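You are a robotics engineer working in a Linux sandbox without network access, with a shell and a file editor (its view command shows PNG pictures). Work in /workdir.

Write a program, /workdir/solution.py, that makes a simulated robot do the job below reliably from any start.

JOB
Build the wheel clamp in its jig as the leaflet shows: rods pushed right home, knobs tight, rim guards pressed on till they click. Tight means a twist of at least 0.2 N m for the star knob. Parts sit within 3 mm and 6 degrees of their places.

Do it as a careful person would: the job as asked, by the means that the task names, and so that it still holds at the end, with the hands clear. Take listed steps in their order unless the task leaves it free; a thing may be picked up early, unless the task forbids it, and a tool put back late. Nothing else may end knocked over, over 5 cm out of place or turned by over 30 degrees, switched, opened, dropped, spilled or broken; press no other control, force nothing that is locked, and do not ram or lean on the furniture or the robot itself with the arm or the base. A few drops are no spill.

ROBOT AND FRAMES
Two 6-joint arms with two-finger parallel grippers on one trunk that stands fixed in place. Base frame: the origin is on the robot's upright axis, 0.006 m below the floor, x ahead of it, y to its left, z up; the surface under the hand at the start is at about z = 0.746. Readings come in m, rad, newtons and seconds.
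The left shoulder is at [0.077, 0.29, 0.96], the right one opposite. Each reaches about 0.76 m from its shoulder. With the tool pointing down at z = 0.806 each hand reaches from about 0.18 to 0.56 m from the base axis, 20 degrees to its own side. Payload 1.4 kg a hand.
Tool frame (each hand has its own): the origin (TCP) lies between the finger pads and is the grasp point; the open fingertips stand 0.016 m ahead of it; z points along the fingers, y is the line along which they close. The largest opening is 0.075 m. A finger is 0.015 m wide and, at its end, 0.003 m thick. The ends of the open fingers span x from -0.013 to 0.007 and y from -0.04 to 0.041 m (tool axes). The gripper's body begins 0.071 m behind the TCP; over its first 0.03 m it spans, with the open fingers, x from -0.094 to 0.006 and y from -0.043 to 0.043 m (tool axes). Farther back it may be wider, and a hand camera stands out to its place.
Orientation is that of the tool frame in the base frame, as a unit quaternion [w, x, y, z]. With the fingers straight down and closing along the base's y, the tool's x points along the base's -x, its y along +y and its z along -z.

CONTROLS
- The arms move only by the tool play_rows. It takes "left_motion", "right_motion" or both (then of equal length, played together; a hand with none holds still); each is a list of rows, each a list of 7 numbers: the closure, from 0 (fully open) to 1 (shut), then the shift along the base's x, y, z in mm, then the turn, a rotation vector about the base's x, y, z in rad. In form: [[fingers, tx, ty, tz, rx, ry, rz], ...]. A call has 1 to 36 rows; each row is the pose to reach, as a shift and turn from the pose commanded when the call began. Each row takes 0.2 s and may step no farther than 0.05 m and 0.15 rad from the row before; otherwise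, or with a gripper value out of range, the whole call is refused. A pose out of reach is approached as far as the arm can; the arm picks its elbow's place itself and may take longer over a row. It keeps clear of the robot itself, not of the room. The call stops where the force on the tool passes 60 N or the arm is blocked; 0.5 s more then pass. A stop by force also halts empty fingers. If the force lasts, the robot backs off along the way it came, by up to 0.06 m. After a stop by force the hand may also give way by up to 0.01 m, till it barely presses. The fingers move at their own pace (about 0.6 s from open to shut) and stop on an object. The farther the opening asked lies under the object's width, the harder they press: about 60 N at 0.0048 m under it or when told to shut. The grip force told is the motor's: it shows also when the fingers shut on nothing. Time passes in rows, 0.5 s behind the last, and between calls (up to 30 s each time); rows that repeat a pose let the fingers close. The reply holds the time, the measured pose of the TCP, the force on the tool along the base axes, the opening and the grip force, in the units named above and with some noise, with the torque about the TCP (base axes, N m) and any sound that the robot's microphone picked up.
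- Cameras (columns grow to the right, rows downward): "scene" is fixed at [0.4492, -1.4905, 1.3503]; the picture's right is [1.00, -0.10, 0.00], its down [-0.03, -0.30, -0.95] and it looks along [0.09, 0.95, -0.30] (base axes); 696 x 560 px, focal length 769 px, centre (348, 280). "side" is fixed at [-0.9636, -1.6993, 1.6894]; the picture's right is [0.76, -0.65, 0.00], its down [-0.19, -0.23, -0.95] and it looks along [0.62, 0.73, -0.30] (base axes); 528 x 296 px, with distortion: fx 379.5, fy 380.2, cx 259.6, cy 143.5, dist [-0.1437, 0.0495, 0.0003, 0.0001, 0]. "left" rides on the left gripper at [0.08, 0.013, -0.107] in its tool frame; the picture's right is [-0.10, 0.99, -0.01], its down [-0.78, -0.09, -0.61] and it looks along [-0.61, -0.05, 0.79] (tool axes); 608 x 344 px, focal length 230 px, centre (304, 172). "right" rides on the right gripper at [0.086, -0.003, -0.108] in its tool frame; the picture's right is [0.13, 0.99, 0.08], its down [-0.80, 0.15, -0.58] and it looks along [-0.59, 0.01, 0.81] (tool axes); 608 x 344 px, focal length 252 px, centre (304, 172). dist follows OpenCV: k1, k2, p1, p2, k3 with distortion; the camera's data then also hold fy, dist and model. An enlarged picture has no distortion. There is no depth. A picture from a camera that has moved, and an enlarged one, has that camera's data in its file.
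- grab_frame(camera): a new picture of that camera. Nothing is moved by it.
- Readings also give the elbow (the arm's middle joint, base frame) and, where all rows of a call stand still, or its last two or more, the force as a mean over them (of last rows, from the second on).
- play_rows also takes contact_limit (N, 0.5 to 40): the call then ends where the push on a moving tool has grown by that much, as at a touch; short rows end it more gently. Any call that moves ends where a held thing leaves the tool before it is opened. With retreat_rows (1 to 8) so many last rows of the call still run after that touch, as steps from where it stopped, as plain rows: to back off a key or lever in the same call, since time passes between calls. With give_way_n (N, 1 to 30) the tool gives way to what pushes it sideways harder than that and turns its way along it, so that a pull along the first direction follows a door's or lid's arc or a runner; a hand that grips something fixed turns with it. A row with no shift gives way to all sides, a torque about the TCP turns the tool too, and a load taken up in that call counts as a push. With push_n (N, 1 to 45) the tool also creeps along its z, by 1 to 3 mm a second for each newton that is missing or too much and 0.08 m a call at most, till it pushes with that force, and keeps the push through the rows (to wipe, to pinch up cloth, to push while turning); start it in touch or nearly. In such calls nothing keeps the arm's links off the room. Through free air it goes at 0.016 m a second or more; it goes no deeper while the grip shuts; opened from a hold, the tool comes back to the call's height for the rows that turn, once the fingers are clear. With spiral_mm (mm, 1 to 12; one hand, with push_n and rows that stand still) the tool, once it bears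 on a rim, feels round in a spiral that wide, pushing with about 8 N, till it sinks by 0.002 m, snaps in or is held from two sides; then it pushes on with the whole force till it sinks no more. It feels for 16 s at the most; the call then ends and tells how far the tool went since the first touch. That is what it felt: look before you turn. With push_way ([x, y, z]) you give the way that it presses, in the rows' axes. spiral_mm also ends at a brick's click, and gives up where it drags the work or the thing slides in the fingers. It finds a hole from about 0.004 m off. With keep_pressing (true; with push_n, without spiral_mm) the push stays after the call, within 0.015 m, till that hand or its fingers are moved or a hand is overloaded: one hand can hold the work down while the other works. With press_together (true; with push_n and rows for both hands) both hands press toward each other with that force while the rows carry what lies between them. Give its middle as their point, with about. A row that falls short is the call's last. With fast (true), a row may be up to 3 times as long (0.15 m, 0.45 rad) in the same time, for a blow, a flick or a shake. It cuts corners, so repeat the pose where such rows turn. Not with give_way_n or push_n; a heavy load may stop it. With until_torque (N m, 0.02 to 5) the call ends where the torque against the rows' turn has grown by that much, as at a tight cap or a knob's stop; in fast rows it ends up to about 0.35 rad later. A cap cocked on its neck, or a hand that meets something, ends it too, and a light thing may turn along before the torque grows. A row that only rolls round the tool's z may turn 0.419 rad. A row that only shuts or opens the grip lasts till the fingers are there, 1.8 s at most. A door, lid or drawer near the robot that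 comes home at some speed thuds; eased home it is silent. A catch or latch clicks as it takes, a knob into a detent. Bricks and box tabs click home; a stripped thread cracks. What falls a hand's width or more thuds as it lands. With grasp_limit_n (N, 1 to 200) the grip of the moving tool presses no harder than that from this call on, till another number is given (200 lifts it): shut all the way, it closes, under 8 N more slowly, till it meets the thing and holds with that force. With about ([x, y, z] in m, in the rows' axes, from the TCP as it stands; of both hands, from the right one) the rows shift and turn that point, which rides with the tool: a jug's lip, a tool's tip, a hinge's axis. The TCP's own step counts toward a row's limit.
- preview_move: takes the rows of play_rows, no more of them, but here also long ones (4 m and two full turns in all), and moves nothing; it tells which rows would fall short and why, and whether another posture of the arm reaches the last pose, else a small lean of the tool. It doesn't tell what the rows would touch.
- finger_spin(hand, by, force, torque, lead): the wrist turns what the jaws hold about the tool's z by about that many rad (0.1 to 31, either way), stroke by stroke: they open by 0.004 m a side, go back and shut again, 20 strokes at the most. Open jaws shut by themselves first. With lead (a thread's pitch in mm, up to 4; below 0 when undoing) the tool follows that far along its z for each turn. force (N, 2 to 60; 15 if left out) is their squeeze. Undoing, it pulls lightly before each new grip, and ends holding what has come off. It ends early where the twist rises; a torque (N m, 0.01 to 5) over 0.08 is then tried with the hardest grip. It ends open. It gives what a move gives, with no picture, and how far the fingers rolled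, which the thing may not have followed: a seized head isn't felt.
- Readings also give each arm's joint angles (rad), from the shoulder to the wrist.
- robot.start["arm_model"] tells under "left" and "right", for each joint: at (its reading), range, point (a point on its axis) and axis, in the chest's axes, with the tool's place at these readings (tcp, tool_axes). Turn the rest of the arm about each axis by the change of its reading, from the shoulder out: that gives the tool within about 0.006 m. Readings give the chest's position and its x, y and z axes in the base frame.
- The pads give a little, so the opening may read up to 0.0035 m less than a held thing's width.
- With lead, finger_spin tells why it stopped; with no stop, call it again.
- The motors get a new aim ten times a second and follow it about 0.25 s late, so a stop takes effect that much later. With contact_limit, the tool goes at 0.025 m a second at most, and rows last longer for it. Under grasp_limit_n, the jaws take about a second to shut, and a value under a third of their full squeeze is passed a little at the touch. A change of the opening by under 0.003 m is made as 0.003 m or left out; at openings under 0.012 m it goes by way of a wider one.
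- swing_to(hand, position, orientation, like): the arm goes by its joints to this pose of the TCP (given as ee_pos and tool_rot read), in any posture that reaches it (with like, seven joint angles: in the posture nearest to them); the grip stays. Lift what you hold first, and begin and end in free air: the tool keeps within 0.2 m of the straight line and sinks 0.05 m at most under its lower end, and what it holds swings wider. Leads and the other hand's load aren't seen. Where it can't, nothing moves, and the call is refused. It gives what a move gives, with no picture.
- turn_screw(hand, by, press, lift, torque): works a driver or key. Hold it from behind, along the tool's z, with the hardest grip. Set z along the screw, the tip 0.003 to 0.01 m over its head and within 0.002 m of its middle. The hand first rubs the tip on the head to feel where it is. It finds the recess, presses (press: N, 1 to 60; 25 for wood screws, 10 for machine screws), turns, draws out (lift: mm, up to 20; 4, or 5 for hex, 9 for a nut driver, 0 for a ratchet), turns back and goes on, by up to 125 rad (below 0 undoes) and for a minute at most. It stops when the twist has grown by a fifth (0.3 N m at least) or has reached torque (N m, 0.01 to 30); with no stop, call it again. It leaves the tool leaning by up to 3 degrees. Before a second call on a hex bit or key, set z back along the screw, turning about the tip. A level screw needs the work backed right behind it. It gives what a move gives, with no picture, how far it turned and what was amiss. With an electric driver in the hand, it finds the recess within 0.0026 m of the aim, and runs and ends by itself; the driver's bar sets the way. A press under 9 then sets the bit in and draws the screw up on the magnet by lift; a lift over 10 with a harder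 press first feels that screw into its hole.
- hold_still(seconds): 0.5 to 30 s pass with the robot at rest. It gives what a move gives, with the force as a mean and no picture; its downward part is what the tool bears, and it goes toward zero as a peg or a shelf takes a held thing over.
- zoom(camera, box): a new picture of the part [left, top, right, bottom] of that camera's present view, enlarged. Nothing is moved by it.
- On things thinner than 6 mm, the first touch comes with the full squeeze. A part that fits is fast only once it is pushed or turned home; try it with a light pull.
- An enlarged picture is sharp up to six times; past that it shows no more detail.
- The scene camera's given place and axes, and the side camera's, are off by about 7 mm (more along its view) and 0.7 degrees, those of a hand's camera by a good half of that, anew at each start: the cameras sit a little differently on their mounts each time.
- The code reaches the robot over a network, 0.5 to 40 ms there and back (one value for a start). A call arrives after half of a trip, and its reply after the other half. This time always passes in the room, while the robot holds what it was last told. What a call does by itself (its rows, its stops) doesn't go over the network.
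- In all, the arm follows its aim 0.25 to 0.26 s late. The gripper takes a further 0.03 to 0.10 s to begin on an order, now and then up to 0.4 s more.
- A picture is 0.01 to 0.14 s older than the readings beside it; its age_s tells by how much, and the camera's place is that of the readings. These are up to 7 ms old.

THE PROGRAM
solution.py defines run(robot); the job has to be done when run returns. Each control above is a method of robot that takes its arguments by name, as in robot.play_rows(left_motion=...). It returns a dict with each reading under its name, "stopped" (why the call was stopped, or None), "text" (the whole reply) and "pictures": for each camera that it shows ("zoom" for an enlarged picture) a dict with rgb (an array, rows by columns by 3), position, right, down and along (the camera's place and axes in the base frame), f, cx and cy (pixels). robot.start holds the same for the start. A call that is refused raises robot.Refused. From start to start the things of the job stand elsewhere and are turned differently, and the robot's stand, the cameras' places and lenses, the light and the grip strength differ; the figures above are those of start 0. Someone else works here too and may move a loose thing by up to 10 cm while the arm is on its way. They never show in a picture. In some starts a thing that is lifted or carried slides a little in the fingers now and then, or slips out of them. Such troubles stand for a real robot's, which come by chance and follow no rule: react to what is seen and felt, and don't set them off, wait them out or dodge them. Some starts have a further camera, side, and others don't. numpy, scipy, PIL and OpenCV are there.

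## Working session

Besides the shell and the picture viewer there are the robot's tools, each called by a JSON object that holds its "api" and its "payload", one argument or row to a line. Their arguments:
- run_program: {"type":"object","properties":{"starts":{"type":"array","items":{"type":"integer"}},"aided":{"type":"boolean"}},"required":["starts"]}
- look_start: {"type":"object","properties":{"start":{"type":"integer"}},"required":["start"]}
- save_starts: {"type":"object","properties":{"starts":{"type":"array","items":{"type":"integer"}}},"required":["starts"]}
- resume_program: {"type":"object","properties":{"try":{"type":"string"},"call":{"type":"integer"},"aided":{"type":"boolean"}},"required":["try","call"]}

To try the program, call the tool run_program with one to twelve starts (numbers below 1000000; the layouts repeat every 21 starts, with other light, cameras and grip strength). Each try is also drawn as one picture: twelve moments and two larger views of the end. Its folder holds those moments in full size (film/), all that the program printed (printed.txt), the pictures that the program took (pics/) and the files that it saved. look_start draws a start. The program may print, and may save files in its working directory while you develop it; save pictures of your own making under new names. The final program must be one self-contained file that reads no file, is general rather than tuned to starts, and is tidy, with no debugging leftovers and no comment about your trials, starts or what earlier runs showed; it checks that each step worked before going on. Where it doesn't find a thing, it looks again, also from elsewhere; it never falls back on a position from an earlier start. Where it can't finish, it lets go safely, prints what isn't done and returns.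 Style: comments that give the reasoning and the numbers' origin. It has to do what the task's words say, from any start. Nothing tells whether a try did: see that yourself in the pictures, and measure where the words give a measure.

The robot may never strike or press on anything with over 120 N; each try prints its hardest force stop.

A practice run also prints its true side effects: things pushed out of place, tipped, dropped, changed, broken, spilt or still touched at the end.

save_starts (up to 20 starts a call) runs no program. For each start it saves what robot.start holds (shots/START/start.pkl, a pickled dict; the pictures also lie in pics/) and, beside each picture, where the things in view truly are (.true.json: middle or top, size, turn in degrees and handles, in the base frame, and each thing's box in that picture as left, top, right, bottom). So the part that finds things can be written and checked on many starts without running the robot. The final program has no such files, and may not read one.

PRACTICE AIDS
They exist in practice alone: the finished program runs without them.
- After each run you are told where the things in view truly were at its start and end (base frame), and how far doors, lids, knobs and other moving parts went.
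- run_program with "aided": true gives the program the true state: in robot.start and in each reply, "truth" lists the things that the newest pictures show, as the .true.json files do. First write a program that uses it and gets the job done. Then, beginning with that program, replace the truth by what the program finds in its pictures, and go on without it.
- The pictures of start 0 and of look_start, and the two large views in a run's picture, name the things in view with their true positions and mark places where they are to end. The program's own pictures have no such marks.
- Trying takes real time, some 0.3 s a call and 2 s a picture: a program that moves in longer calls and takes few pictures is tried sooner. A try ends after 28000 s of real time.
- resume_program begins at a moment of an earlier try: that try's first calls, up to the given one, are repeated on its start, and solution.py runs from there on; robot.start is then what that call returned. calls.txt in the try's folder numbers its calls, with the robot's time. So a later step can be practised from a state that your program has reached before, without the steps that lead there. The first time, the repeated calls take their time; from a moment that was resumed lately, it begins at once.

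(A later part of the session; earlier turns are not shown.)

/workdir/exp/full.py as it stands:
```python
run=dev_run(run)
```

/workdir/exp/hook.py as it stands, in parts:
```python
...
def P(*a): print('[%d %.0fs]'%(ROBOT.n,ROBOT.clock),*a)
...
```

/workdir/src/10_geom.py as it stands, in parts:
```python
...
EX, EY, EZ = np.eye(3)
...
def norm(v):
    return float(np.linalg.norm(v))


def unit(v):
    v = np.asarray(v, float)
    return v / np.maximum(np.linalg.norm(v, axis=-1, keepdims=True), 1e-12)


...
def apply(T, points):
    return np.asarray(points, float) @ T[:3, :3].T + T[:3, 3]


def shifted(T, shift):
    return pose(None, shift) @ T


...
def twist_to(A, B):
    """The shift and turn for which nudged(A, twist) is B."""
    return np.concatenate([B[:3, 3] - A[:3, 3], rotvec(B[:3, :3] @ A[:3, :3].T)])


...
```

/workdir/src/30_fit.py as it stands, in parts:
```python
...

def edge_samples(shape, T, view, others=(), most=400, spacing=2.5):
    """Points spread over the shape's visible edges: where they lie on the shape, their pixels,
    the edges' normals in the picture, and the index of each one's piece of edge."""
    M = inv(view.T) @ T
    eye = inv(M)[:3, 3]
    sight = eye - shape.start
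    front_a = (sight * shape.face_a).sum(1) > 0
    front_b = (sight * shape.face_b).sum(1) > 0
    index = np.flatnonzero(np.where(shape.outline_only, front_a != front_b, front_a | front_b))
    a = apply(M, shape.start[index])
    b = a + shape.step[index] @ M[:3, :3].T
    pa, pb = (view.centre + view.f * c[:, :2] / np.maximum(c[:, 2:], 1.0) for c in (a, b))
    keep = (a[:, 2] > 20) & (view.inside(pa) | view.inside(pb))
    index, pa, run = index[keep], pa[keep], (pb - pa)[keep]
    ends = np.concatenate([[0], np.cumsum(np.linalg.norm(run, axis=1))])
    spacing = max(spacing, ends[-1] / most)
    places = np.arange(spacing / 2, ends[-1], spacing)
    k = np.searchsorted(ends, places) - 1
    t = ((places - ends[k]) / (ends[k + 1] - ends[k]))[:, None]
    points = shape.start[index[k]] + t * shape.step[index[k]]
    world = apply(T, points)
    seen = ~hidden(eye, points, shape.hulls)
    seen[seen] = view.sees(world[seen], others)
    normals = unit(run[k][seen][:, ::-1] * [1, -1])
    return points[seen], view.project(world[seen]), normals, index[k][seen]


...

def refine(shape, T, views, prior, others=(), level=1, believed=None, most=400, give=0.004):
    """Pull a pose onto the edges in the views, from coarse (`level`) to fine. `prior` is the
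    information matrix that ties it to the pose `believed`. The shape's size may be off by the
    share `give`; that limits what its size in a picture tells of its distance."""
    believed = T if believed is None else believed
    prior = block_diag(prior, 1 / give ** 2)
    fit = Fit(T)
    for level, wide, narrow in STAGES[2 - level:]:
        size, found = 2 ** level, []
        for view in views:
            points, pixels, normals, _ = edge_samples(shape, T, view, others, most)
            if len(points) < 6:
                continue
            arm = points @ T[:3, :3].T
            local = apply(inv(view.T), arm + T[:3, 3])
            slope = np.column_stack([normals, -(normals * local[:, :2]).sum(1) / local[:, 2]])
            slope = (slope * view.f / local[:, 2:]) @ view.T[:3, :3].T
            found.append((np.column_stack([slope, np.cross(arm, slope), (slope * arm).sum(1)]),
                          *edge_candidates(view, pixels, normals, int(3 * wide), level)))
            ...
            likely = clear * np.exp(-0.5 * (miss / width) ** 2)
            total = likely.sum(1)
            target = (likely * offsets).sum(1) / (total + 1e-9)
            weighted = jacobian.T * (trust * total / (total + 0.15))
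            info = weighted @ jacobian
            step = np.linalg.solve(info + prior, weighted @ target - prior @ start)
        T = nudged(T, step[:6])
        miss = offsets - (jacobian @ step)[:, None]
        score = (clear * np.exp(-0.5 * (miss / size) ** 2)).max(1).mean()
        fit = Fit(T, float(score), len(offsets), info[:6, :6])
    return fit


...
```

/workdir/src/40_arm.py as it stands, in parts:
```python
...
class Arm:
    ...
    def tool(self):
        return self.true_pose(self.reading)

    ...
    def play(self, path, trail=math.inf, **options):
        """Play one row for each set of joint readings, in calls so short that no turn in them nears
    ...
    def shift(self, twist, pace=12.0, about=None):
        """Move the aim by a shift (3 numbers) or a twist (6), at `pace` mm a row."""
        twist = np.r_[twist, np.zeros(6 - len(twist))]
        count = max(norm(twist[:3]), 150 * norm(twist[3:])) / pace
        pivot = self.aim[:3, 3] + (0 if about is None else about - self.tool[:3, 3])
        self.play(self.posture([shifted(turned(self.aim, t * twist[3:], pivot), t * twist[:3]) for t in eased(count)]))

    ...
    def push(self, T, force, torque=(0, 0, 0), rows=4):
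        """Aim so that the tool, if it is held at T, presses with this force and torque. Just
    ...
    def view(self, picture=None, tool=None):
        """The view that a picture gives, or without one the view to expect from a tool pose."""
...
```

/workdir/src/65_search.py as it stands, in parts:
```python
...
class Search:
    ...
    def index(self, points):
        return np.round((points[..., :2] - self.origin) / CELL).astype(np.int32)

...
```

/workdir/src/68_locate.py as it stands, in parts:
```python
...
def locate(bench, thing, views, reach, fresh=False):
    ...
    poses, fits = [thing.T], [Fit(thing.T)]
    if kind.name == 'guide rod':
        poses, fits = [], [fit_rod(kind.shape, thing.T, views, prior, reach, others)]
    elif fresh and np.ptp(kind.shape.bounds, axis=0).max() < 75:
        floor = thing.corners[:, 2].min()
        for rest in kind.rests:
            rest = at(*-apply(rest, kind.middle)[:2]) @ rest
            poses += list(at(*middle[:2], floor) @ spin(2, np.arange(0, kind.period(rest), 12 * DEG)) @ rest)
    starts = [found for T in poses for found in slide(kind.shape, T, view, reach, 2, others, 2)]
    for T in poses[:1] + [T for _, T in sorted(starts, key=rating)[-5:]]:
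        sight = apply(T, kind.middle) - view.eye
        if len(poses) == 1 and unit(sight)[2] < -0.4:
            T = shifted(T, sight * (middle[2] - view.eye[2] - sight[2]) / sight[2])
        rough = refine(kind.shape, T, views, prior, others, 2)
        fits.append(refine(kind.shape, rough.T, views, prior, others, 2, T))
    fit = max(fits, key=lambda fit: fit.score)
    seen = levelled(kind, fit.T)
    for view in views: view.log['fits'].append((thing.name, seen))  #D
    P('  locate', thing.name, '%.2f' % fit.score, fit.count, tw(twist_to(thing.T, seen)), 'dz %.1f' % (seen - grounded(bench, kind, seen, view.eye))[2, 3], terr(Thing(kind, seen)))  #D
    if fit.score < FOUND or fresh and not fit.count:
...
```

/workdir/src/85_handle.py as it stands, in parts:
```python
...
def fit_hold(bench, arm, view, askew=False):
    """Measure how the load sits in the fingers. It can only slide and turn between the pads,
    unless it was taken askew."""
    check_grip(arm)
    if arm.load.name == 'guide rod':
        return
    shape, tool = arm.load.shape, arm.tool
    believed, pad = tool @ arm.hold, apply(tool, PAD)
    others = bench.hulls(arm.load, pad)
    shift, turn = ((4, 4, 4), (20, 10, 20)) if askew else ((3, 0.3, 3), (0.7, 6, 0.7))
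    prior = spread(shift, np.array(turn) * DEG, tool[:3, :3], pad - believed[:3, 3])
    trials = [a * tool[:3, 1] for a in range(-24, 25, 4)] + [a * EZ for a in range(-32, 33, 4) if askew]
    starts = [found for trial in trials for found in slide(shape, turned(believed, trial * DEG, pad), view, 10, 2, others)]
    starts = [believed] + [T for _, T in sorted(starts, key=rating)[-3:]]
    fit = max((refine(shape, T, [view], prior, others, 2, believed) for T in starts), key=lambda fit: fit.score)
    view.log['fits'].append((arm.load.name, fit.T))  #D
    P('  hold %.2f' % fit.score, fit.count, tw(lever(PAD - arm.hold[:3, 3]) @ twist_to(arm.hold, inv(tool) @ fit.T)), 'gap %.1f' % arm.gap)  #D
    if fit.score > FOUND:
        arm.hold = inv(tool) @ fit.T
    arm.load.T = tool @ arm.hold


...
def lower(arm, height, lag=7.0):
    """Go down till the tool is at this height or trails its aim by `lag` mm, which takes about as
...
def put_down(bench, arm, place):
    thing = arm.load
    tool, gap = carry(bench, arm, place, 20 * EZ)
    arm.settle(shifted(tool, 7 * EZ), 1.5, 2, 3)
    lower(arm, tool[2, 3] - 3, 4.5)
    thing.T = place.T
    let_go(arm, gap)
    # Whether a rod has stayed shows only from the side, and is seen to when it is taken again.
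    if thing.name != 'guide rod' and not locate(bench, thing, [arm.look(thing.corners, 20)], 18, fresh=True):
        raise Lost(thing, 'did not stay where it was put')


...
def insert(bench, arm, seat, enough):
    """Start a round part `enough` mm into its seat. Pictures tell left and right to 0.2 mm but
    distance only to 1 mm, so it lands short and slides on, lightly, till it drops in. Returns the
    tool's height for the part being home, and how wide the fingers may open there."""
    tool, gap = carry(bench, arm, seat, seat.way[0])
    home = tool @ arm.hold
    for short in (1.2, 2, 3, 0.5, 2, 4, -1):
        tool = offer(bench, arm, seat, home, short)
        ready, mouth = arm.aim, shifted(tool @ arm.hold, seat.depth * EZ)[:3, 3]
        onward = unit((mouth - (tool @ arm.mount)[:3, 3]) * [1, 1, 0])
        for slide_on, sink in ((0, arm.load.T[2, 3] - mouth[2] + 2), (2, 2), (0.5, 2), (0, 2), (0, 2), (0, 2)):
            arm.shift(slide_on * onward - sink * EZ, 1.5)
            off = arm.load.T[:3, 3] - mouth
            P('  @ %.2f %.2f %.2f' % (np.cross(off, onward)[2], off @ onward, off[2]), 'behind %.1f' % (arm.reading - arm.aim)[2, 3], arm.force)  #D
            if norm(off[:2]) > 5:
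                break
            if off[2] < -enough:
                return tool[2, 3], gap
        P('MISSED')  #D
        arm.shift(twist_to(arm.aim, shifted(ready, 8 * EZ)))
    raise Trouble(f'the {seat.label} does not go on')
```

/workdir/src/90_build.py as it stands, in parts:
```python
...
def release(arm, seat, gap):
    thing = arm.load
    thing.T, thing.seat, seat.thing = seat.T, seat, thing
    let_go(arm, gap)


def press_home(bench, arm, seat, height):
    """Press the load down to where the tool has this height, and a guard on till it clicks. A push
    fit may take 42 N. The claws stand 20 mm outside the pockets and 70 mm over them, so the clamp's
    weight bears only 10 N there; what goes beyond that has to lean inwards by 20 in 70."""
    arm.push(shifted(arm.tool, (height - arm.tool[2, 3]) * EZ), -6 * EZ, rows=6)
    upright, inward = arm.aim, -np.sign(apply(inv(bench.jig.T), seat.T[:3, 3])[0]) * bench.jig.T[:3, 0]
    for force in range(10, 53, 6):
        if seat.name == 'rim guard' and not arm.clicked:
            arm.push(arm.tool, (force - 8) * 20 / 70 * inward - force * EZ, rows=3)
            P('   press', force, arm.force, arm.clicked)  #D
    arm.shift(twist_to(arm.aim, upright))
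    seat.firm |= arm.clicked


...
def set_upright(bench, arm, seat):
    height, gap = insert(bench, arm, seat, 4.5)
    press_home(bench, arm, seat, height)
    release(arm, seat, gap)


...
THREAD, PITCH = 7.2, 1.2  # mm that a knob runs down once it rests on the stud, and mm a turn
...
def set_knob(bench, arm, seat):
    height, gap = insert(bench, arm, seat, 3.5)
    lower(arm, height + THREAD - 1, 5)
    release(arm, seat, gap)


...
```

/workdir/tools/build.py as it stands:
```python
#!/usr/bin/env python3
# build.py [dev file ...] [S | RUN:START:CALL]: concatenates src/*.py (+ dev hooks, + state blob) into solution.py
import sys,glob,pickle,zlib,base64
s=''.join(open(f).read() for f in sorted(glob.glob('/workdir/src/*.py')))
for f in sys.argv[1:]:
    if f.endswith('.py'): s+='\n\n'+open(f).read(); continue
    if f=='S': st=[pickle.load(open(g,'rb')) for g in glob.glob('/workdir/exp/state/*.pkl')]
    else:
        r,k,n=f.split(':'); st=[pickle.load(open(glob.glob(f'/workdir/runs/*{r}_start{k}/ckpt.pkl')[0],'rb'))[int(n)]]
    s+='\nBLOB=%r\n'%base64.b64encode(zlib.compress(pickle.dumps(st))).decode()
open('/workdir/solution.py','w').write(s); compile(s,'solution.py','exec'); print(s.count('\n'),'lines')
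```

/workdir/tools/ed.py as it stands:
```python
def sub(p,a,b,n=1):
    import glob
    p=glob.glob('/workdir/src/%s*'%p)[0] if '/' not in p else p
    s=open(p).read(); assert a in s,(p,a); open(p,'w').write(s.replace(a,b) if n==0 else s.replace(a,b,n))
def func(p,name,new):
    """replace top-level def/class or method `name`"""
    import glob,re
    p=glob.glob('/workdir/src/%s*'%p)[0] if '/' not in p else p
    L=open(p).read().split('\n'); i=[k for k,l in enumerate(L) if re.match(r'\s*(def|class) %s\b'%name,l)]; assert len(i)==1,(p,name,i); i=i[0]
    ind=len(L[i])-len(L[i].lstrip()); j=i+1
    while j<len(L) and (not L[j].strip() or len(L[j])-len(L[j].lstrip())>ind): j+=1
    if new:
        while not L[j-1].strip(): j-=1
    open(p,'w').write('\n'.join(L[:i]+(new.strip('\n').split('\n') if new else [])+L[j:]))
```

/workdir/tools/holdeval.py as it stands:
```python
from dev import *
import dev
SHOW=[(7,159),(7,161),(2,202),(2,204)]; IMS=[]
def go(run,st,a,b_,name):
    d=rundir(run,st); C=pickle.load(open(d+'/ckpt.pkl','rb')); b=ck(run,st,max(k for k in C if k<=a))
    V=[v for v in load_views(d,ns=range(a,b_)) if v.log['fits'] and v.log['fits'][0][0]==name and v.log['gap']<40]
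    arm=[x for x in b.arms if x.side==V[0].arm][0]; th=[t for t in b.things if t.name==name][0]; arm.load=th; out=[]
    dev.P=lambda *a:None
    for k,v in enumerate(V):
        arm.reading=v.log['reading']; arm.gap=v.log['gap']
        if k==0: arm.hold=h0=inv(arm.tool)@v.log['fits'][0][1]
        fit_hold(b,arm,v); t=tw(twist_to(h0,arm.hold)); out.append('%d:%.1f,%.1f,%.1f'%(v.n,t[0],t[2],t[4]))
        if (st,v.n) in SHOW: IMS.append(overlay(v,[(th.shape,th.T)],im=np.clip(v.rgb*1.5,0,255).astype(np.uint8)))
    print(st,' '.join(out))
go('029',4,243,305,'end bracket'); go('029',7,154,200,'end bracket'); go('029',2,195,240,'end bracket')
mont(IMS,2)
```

View /workdir/v/a.png

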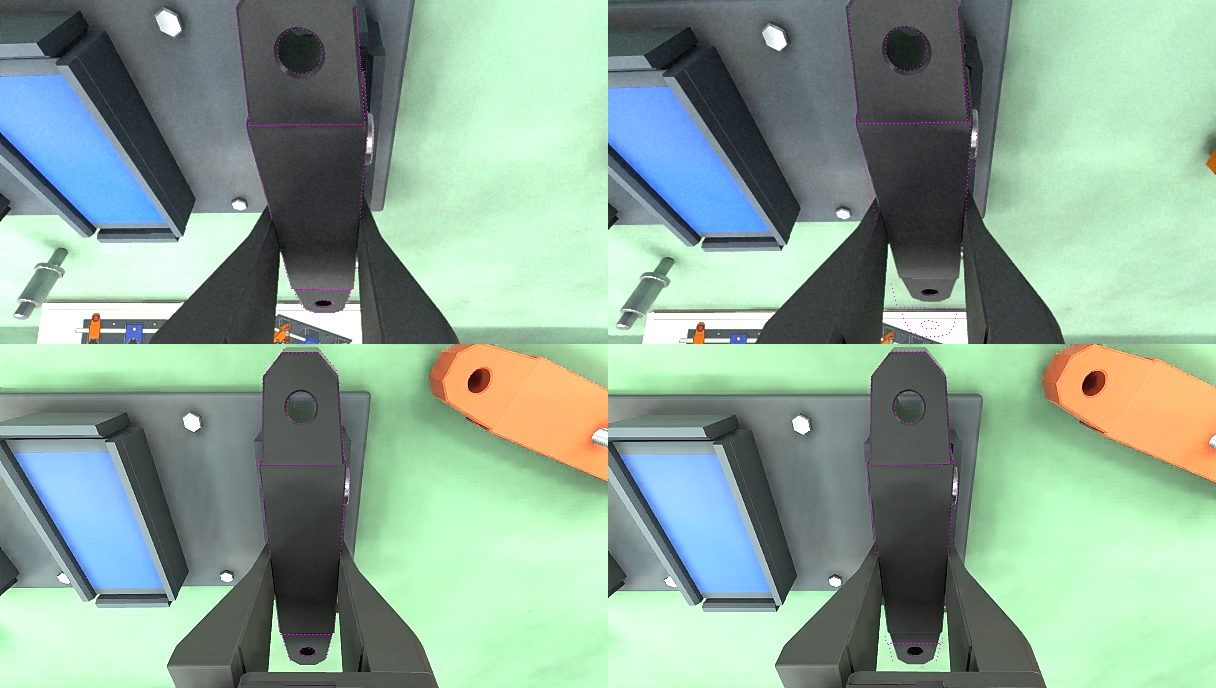

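```bash
cd /workdir && cat > /tmp/e.py <<'E'
import sys,re; sys.path.insert(0,'tools')
from ed import *
sub('30_',"""    index, pa, run = index[keep], pa[keep], (pb - pa)[keep]
    ends = np.concatenate([[0], np.cumsum(np.linalg.norm(run, axis=1))])
""","""    index, depths, run = index[keep], np.linalg.norm(a[keep], axis=1), (pb - pa)[keep]
    # A thing's far end is small in the picture, but tells as much of its pose as the near one.
    ends = np.r_[0, np.cumsum(np.linalg.norm(run, axis=1) * (depths / depths.min(initial=np.inf)) ** far_bias)]
""")
sub('30_',"most=400, spacing=2.5):","most=400, spacing=2.5, far_bias=0):")
sub('30_',"most=400, give=0.004):","most=400, give=0.004, far_bias=0, tol=1):")
sub('30_',"edge_samples(shape, T, view, others, most)","edge_samples(shape, T, view, others, most, far_bias=far_bias)")
sub('30_',"(miss / size) ** 2)).max","(miss / size / tol) ** 2)).max")
sub('85_',"others, 2, believed) for T in starts), key","others, 2, believed, **OPT) for T in starts), key")
E
cp src/30_fit.py /tmp/30.bak; cp src/85_handle.py /tmp/85.bak; python3 /tmp/e.py; cd tools; sed -i 's/^def go/dev.OPT=eval(sys.argv[1])\ndef go/; s/%d:%.1f,%.1f,%.1f.%(v.n,t\[0\],t\[2\],t\[4\])/%.0f,%.0f,%.0f'"'"'%(t[0],t[2],t[4])/' holdeval.py; for o in "dict(far_bias=2)" "dict(tol=2)" "dict(far_bias=2,tol=2)" "dict(far_bias=2,tol=2,give=0.01)"; do echo $o; python3 holdeval.py "$o"; done
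```

```text
dict(far_bias=2)
4 -0,-0,-0 -0,-0,-0 -0,-0,-0 -0,-0,-0 -0,-0,-0 -0,-0,-0 -0,-0,0 -0,-0,0 1,-2,1 0,-1,1 0,-1,1 0,-1,1 -0,-1,1 0,-1,1 -0,-1,1 -0,-1,1 2,-1,3 1,-1,4 1,-0,4 1,-0,4 -6,-7,-6 -6,-7,-6 -6,-7,-6 -6,-7,-6 -6,-7,-6 1,-1,6 1,-1,6 1,-1,6 1,-1,6
7 -0,-0,-0 1,-0,-0 1,-0,-0 -0,0,0 -0,0,0 -1,1,-1 1,-0,-1 -0,1,-1 -0,1,-1 -1,1,-2 -1,1,-2 -6,-6,-9 -6,-6,-9 -5,-6,-8 -6,-6,-8 -5,-6,-9 -8,-8,-14 -6,-7,-12 -5,-6,-13 -6,-9,-12 -6,-7,-11
2 0,1,1 -1,-1,-1 1,2,1 1,1,1 -2,-2,-3 1,1,1 1,1,1 -2,-3,-3 1,1,1 -1,1,-3 -1,2,-3 -1,1,-3 -1,0,-4 -3,-4,-9 -3,-5,-8 -3,-3,-8
dict(tol=2)
4 -0,-0,-0 -0,-0,-0 -0,-0,-0 -0,-0,-0 -0,-0,-0 1,-3,1 -0,-1,0 5,-9,5 5,-9,4 5,-9,5 5,-9,5 0,-16,-3 7,-11,6 7,-12,7 7,-11,7 7,-11,7 9,-7,11 9,-7,11 10,-7,12 9,-8,11 6,-10,8 7,-10,9 -3,-9,-2 6,-9,9 10,-6,13 7,-9,9 -5,-7,-3 -5,-7,-3 -5,-7,-3
7 0,-0,0 -5,-6,-7 -3,-2,-4 -5,-5,-7 -7,-9,-10 -5,-8,-8 -5,-6,-8 -5,-6,-7 -5,-6,-8 -5,-6,-8 -5,-5,-8 -5,-6,-8 -5,-6,-8 -5,-6,-8 -6,-6,-8 -5,-6,-9 -7,-9,-14 -6,-7,-12 -5,-7,-13 -6,-9,-12 -6,-7,-11
2 0,1,1 -1,-1,-2 1,2,1 0,1,1 -2,-2,-3 1,1,1 1,1,1 -2,-3,-3 1,1,1 -1,1,-3 -1,2,-3 -1,1,-3 -3,-4,-9 -3,-5,-8 -2,-1,-5 -3,-3,-8
dict(far_bias=2,tol=2)
4 -0,-0,-0 -0,-0,-0 -0,-0,-0 -0,-0,-0 -0,-0,-0 -0,-0,-0 -0,-0,0 -0,-0,0 -0,-0,0 -0,-0,1 0,-1,1 0,-1,1 -0,-1,1 0,-1,1 -0,-1,1 -0,-1,1 7,-2,2 5,-1,2 8,-3,2 15,-4,-0 20,-5,-1 23,-7,-1 26,-7,-1 23,-7,-1 25,-7,-1 25,-7,-1 27,-7,-2 25,-7,-1 24,-10,2
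7 -0,-0,-0 1,-0,-0 1,-0,-0 -1,0,-0 -1,1,-1 -7,-6,-9 -6,-6,-8 -5,-6,-7 -5,-6,-8 -5,-6,-8 -5,-6,-8 -5,-6,-9 -5,-6,-8 -5,-6,-8 -6,-6,-8 -6,-5,-9 -8,-8,-14 -6,-7,-12 -5,-7,-13 -6,-9,-12 -6,-7,-11
2 0,1,1 -1,-1,-1 1,2,1 1,1,1 -2,-2,-3 1,1,1 1,1,1 -2,-3,-3 1,1,1 -1,1,-3 -1,2,-3 -1,1,-3 -1,1,-3 -2,-1,-5 -3,-5,-8 -3,-3,-8
dict(far_bias=2,tol=2,give=0.01)
4 -0,-0,-0 -0,-0,-0 -0,-0,-0 -0,-0,0 -0,-0,-0 -0,-0,-0 -0,-0,0 -0,-0,0 1,-2,1 0,-1,1 0,-1,1 0,-1,1 -0,-1,1 -0,-1,1 -0,-1,1 -0,-1,1 5,-1,3 5,-1,2 8,-2,2 20,-4,-2 21,-5,-2 23,-6,-1 26,-7,-1 23,-7,-0 25,-7,-2 25,-7,-1 27,-7,-2 25,-8,-1 24,-10,2
7 -0,-0,-0 1,-0,-0 1,-0,-0 0,-0,-0 -0,1,-1 -8,-5,-9 -7,-4,-8 -6,-5,-7 -6,-5,-8 -5,-6,-8 -5,-6,-8 -5,-6,-8 -5,-6,-8 -5,-6,-8 -6,-6,-8 -6,-5,-9 -9,-7,-14 -6,-7,-12 -5,-7,-13 -7,-8,-13 -6,-7,-11
2 1,1,1 -1,-1,-2 1,1,1 1,1,1 -2,-1,-3 1,1,1 1,1,1 -2,-2,-3 1,1,1 -1,1,-3 -1,2,-3 -1,1,-3 -1,1,-3 -1,2,-3 -1,2,-3 -3,-2,-8
```

```bash
cd /workdir/tools && sed -i 's/if (st,v.n) in SHOW: .*/if (st,v.n) in SHOW: IMS.append(overlay(v,[(th.shape,th.T)],k=3,im=cv2.resize(np.clip(v.rgb*2.2,0,255).astype(np.uint8),None,fx=3,fy=3,interpolation=cv2.INTER_CUBIC))[:,690:1170])/; s/mont(IMS,2)/cv2.imwrite("..\/v\/a.png",np.hstack(IMS)[...,::-1])/; s/^SHOW=\[(7,159),(7,161),/SHOW=[(7,159),/' holdeval.py && python3 holdeval.py "dict(far_bias=2)" > /dev/null
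```

```text
(no output)
```

View /workdir/v/a.png

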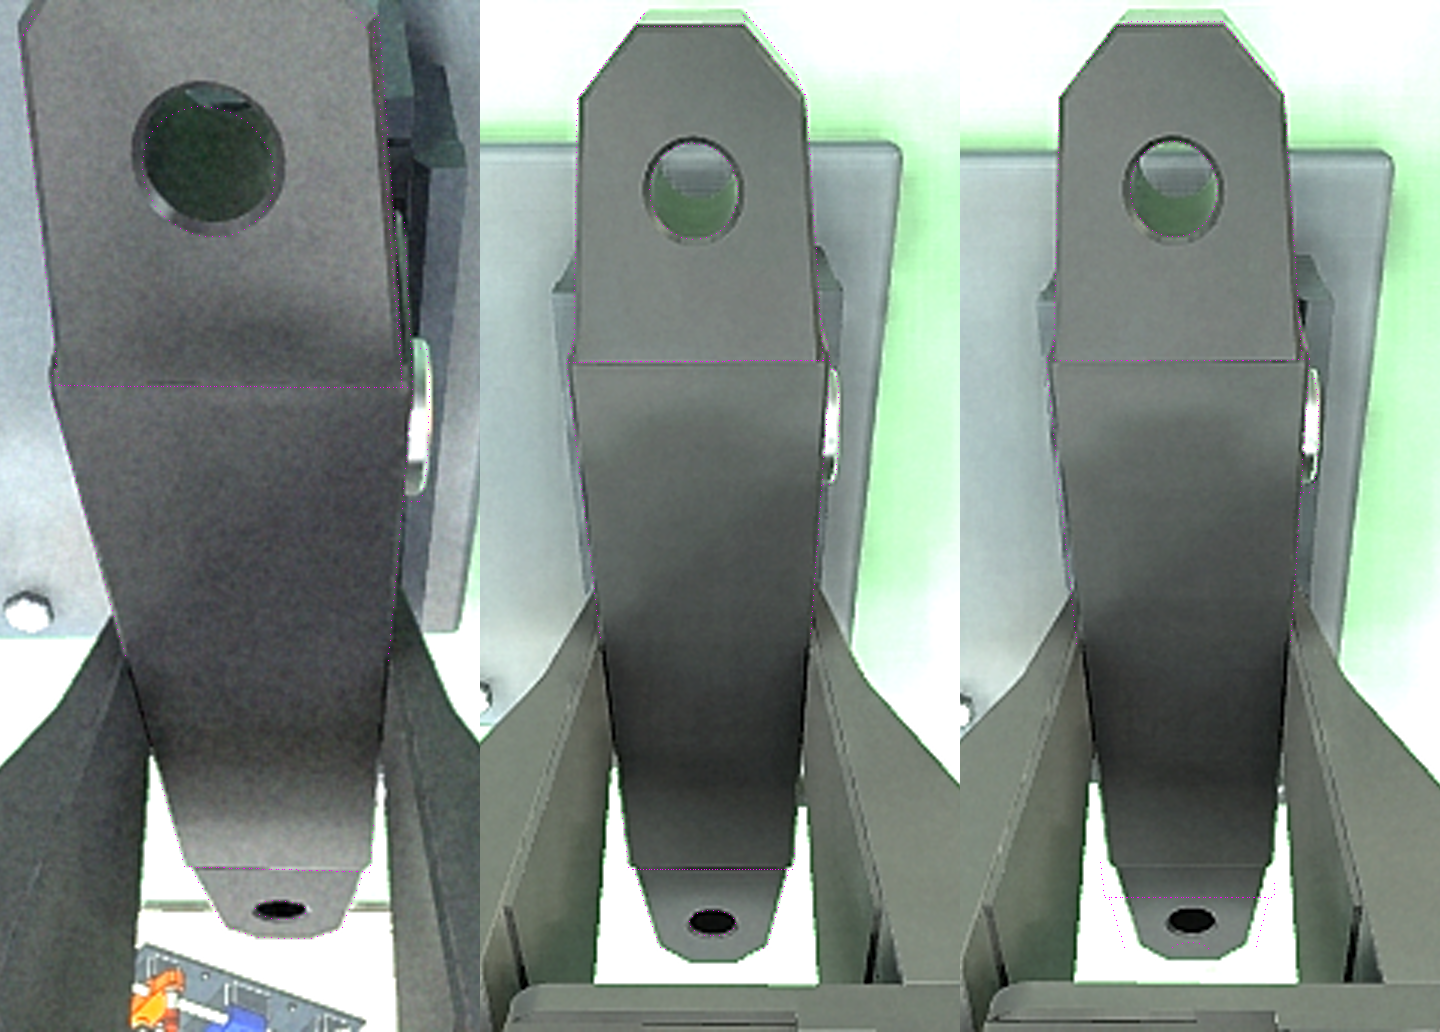

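```bash
cd /workdir && cat > /tmp/e.py <<'E'
import sys,re; sys.path.insert(0,'tools')
from ed import *
sub('85_',"""    starts = [believed] + [T for _, T in sorted(starts, key=rating)[-3:]]
    fit = max((refine(shape, T, [view], prior, others, 2, believed, **OPT) for T in starts), key=lambda fit: fit.score)
""","""    starts = [(believed, 0), (believed, 2)] + [(T, 2) for _, T in sorted(starts, key=rating)[-3:]]
    # It seldom slides, so a fit that has it do so must be clearly the better one.
    fit = max((refine(shape, T, [view], prior, others, level, believed, **OPT) for T, level in starts),
              key=lambda fit: fit.score - 0.02 * min(np.abs(apply(fit.T - believed, shape.corners)).max(), 4))
""")
E
python3 /tmp/e.py; cd tools; for o in "dict()" "dict(far_bias=2)" "dict(far_bias=3)"; do echo $o; python3 holdeval.py "$o"; done
```

```text
dict()
4 -0,-0,-0 -0,-0,-0 -0,-0,-0 -0,-0,-0 -0,-0,-0 -0,-0,-0 -0,-0,-0 -0,-0,-0 -0,-0,-0 -0,-1,1 0,-1,1 0,-1,1 -0,-0,1 -0,-1,1 -0,-1,1 -0,-1,1 9,-7,11 9,-7,11 9,-7,12 9,-8,11 9,-8,12 9,-8,12 8,-9,11 8,-8,11 7,-9,10 7,-10,9 7,-10,9 7,-10,9 7,-11,10
7 -0,0,-0 -0,0,0 -1,1,-0 -1,1,-0 -1,1,-1 -1,1,-0 -1,1,-1 -1,1,-1 0,-0,-1 -1,1,-2 -0,2,-2 -1,1,-2 -0,1,-2 -1,1,-2 -2,1,-2 -2,1,-2 -3,1,-3 -4,1,-3 -3,1,-3 -4,1,-3 -3,1,-4
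2 0,1,1 0,1,1 1,2,1 0,1,1 1,1,1 1,1,1 1,1,1 1,1,1 1,1,1 -1,1,-3 -1,1,-3 -1,1,-3 -1,1,-3 -1,2,-3 -1,2,-3 -1,2,-3
dict(far_bias=2)
4 -0,-0,-0 -0,-0,-0 -0,-0,-0 -0,-0,-0 -0,-0,-0 -0,-0,-0 -0,-0,0 -0,-0,0 -0,-0,0 -0,-1,1 0,-1,1 0,-1,1 -0,-1,1 0,-1,1 -0,-1,1 -0,-1,1 -0,-1,1 1,-1,4 1,-1,4 1,-1,4 1,-1,4 1,-1,5 1,-1,6 1,-1,6 1,-1,6 1,-1,6 1,-1,6 1,-1,6 1,-1,6
7 -0,-0,-0 1,-0,-0 1,-0,-0 0,-0,-0 -0,1,-1 -1,1,-1 -1,1,-1 -1,1,-1 -0,-0,-0 -1,1,-1 -1,1,-2 0,0,-1 0,-0,-1 0,-0,-1 1,-0,-1 0,-0,-1 -1,0,-4 -2,2,-4 -2,1,-4 -2,2,-4 -2,2,-4
2 0,1,1 0,1,1 1,2,1 1,1,1 1,1,1 1,1,1 1,1,1 1,1,1 1,1,1 -1,1,-3 -1,2,-3 -1,1,-3 -1,1,-3 -1,2,-3 -1,2,-3 -1,2,-3
dict(far_bias=3)
4 -0,-0,-0 -0,-0,0 -0,-0,-0 -0,-0,0 -0,-0,-0 -0,-0,-0 -0,-1,0 -0,-0,0 -0,-0,0 -0,-1,1 0,-1,1 0,-1,1 -0,-0,1 0,-1,1 -0,-1,1 -0,-1,1 1,-1,4 1,-1,4 1,-1,4 1,-1,4 1,-1,4 1,-1,5 1,-1,6 1,-1,6 1,-1,6 1,-1,6 1,-1,6 1,-1,6 1,-1,6
7 -0,0,-0 -1,0,-0 0,-0,-0 -0,0,0 -1,1,-0 -1,2,-1 0,-0,-0 1,-0,-1 0,-0,-0 0,-0,-1 1,-0,-1 0,0,-1 0,-0,-1 1,-0,-1 0,-0,-1 0,-0,-1 -1,0,-4 -1,2,-5 -1,1,-5 -2,2,-4 -2,2,-4
2 0,1,1 0,1,1 1,2,1 0,1,1 1,1,1 1,1,1 1,1,1 1,1,1 1,2,1 -1,1,-3 -1,2,-3 -1,1,-3 -1,1,-3 -1,2,-3 -1,2,-3 -1,2,-3
```

```bash
cd /workdir && cat > /tmp/e.py <<'E'
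import sys,re; sys.path.insert(0,'tools')
from ed import *
sub('30_',", far_bias=0, tol=1):",", far_bias=0):")
sub('30_',"(miss / size / tol)","(miss / size)")
sub('30_',"    # A thing's far end is small in the picture, but tells as much of its pose as the near one.\n","")
sub('30_',"""    the edges' normals in the picture, and the index of each one's piece of edge.\"\"\"""","""    the edges' normals in the picture, and the index of each one's piece of edge. With `far_bias`
    they lie closer on far edges, which are short in the picture.\"\"\"""")
sub('85_',"**OPT","far_bias=2.5")
sub('85_',"""            if norm(off[:2]) > 5:
                break
            if off[2] < -enough:
                return tool[2, 3], gap
""","""            if norm(off[:2]) > 4 or off[2] < 1.5 - enough:
                break
        # Once it has caught, leaning fingers jam it sideways; a push straight down frees it.
        if off[2] < -1.5:
            for _ in range(2):
                arm.push(arm.tool, -5 * EZ)
            off = arm.load.T[:3, 3] - mouth
            P('  @ %.2f %.2f %.2f' % (np.cross(off, onward)[2], off @ onward, off[2]), 'pushed', arm.force)  #D
            if off[2] < -enough and norm(off[:2]) < 7:
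                return tool[2, 3], gap
""")
sub('90_',"insert(bench, arm, seat, 4.5)","insert(bench, arm, seat, 6)")
sub('90_',"""    height, gap = insert(bench, arm, seat, 3.5)
    lower(arm, height + THREAD - 1, 5)
    release(arm, seat, gap)""","""    release(arm, seat, insert(bench, arm, seat, 4.5)[1])""")
sub('90_',"""    thing.T, thing.seat, seat.thing = seat.T, seat, thing
""","""    thing.T, thing.seat, seat.thing = seat.T, seat, thing
    arm.push(arm.tool, 0 * EZ, rows=2)
""")
sub('90_',"upright, inward = arm.aim, -np","upright, inward = arm.tool, -np")
sub('90_',"    arm.shift(twist_to(arm.aim, upright))\n","    arm.push(upright, -3 * EZ)\n")
E
python3 /tmp/e.py; sed -i 's/^dev.OPT.*//' tools/holdeval.py; tools/lg 029 5 140 160 . 130; tools/lg 029 2 140 175 . 130 | grep -B9 TROUBLE
```

```text
[141] locate end bracket 0.48 294 [-0.26 1.09 0.61 0. -0. 0.12] dz 1.6 [-3.8 2.9 -0.8]
[145] locate end bracket 0.47 294 [-0.58 1.29 -2.02 0. -0. 0.15] dz -0.4 [-4.4 4.2 -2.8]
[149] hold 0.45 283 [-3.39 -0. -4.16 -0.01 0.14 -0.1 ] gap 34.1
[151] hold 0.41 283 [-0.8 0.06 -0.8 0.04 -1.28 -0.1 ] gap 34.1
[152] lower above 10.1 behind -1.7 [-1.1 -0.7 -1.2] [-4.13 1.44]
[153] lower above 6.5 behind 2.6 [-2.3 -2. 5.4] [-0.63 0.74]
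[154] lower above 5.7 behind 5.3 [-0.5 3.2 9.9] [0.57 -0.76]
[157] locate end bracket 0.16 314 [27.73 -32.36 2.99 0. 0. -7.47] dz 3.0 [17.6 -28.2 0.6]
[157] TROUBLE a end bracket did not stay where it was put
```

```bash
cd /workdir && tools/lg 029 5 130 141 'move' 130; tools/show 029 5 145,149,151,157 2 1; tools/tr 029 5 140 160 "end bracket"; python3 - <<'E'
import pickle,numpy as np
for p in pickle.load(open('/workdir/runs/029_start5/play.pkl','rb')):
    if 148<p['n']<158: print(p['n'],p['force'],p['reading'][:3,3].round(1),p['reading'][:3,2].round(2),p['gap'])
E
```

```text
[134] move end bracket [656. 382. 758.] left 8.7 40 40 to [411. 531. 743.]
141 l [([659, 376, 760], 57.0, 0)]
149 l [([653, 375, 793], 57.0, 1)]
151 l [([411, 531, 776], 45.0, 1)]
157 l [([420, 526, 760], 44.0, 0)]
150 [ 0.1 -0.4 -1.5] [410.2 543.6 790.1] [ 0.49 -0.46 -0.74] 34.1
152 [-1.1 -0.7 -1.2] [413.  541.9 777. ] [ 0.49 -0.47 -0.74] 34.1
153 [-2.3 -2.   5.4] [416.5 541.2 773.6] [ 0.5  -0.48 -0.72] 34.1
154 [-0.5  3.2  9.9] [417.7 539.7 772.9] [ 0.51 -0.48 -0.72] 34.1
155 [-0.7 -0.6  1.7] [418.1 539.5 769.6] [ 0.51 -0.48 -0.72] 50.2
156 [-0.1 -0.4 -1.7] [416.5 539.1 806.3] [ 0.51 -0.48 -0.72] 50.2
```

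View /workdir/v/a.png

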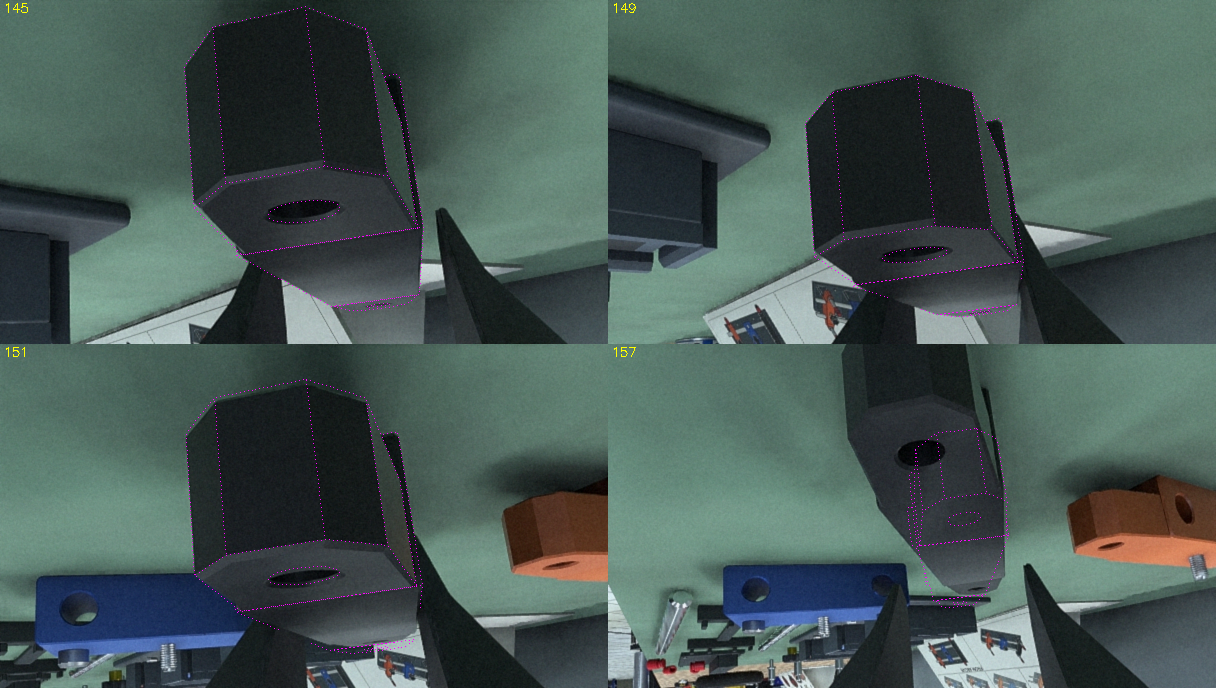

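```bash
cd /workdir && cat > /tmp/e.py <<'E'
import sys,re; sys.path.insert(0,'tools')
from ed import *
sub('85_',"    thing.T = place.T\n","    thing.T = shifted(place.T, (thing.middle - apply(place.T, thing.kind.middle)) * [1, 1, 0])\n")
sub('68_',"""    starts = [found for T in poses for found""","""    elif np.ptp(kind.shape.bounds, axis=0).max() >= 75:
        # A bracket's end comes so near the camera that some mm more or less change its looks.
        poses += [shifted(thing.T, share * reach * unit((middle - view.eye) * [1, 1, 0])) for share in (-0.5, 0.5)]
    starts = [found for T in poses for found""")
sub('68_',"if len(poses) == 1 and unit","if len(poses) <= 3 and unit")
E
python3 /tmp/e.py; python3 tools/build.py exp/hook.py exp/full.py
```

```text
2816 lines
```

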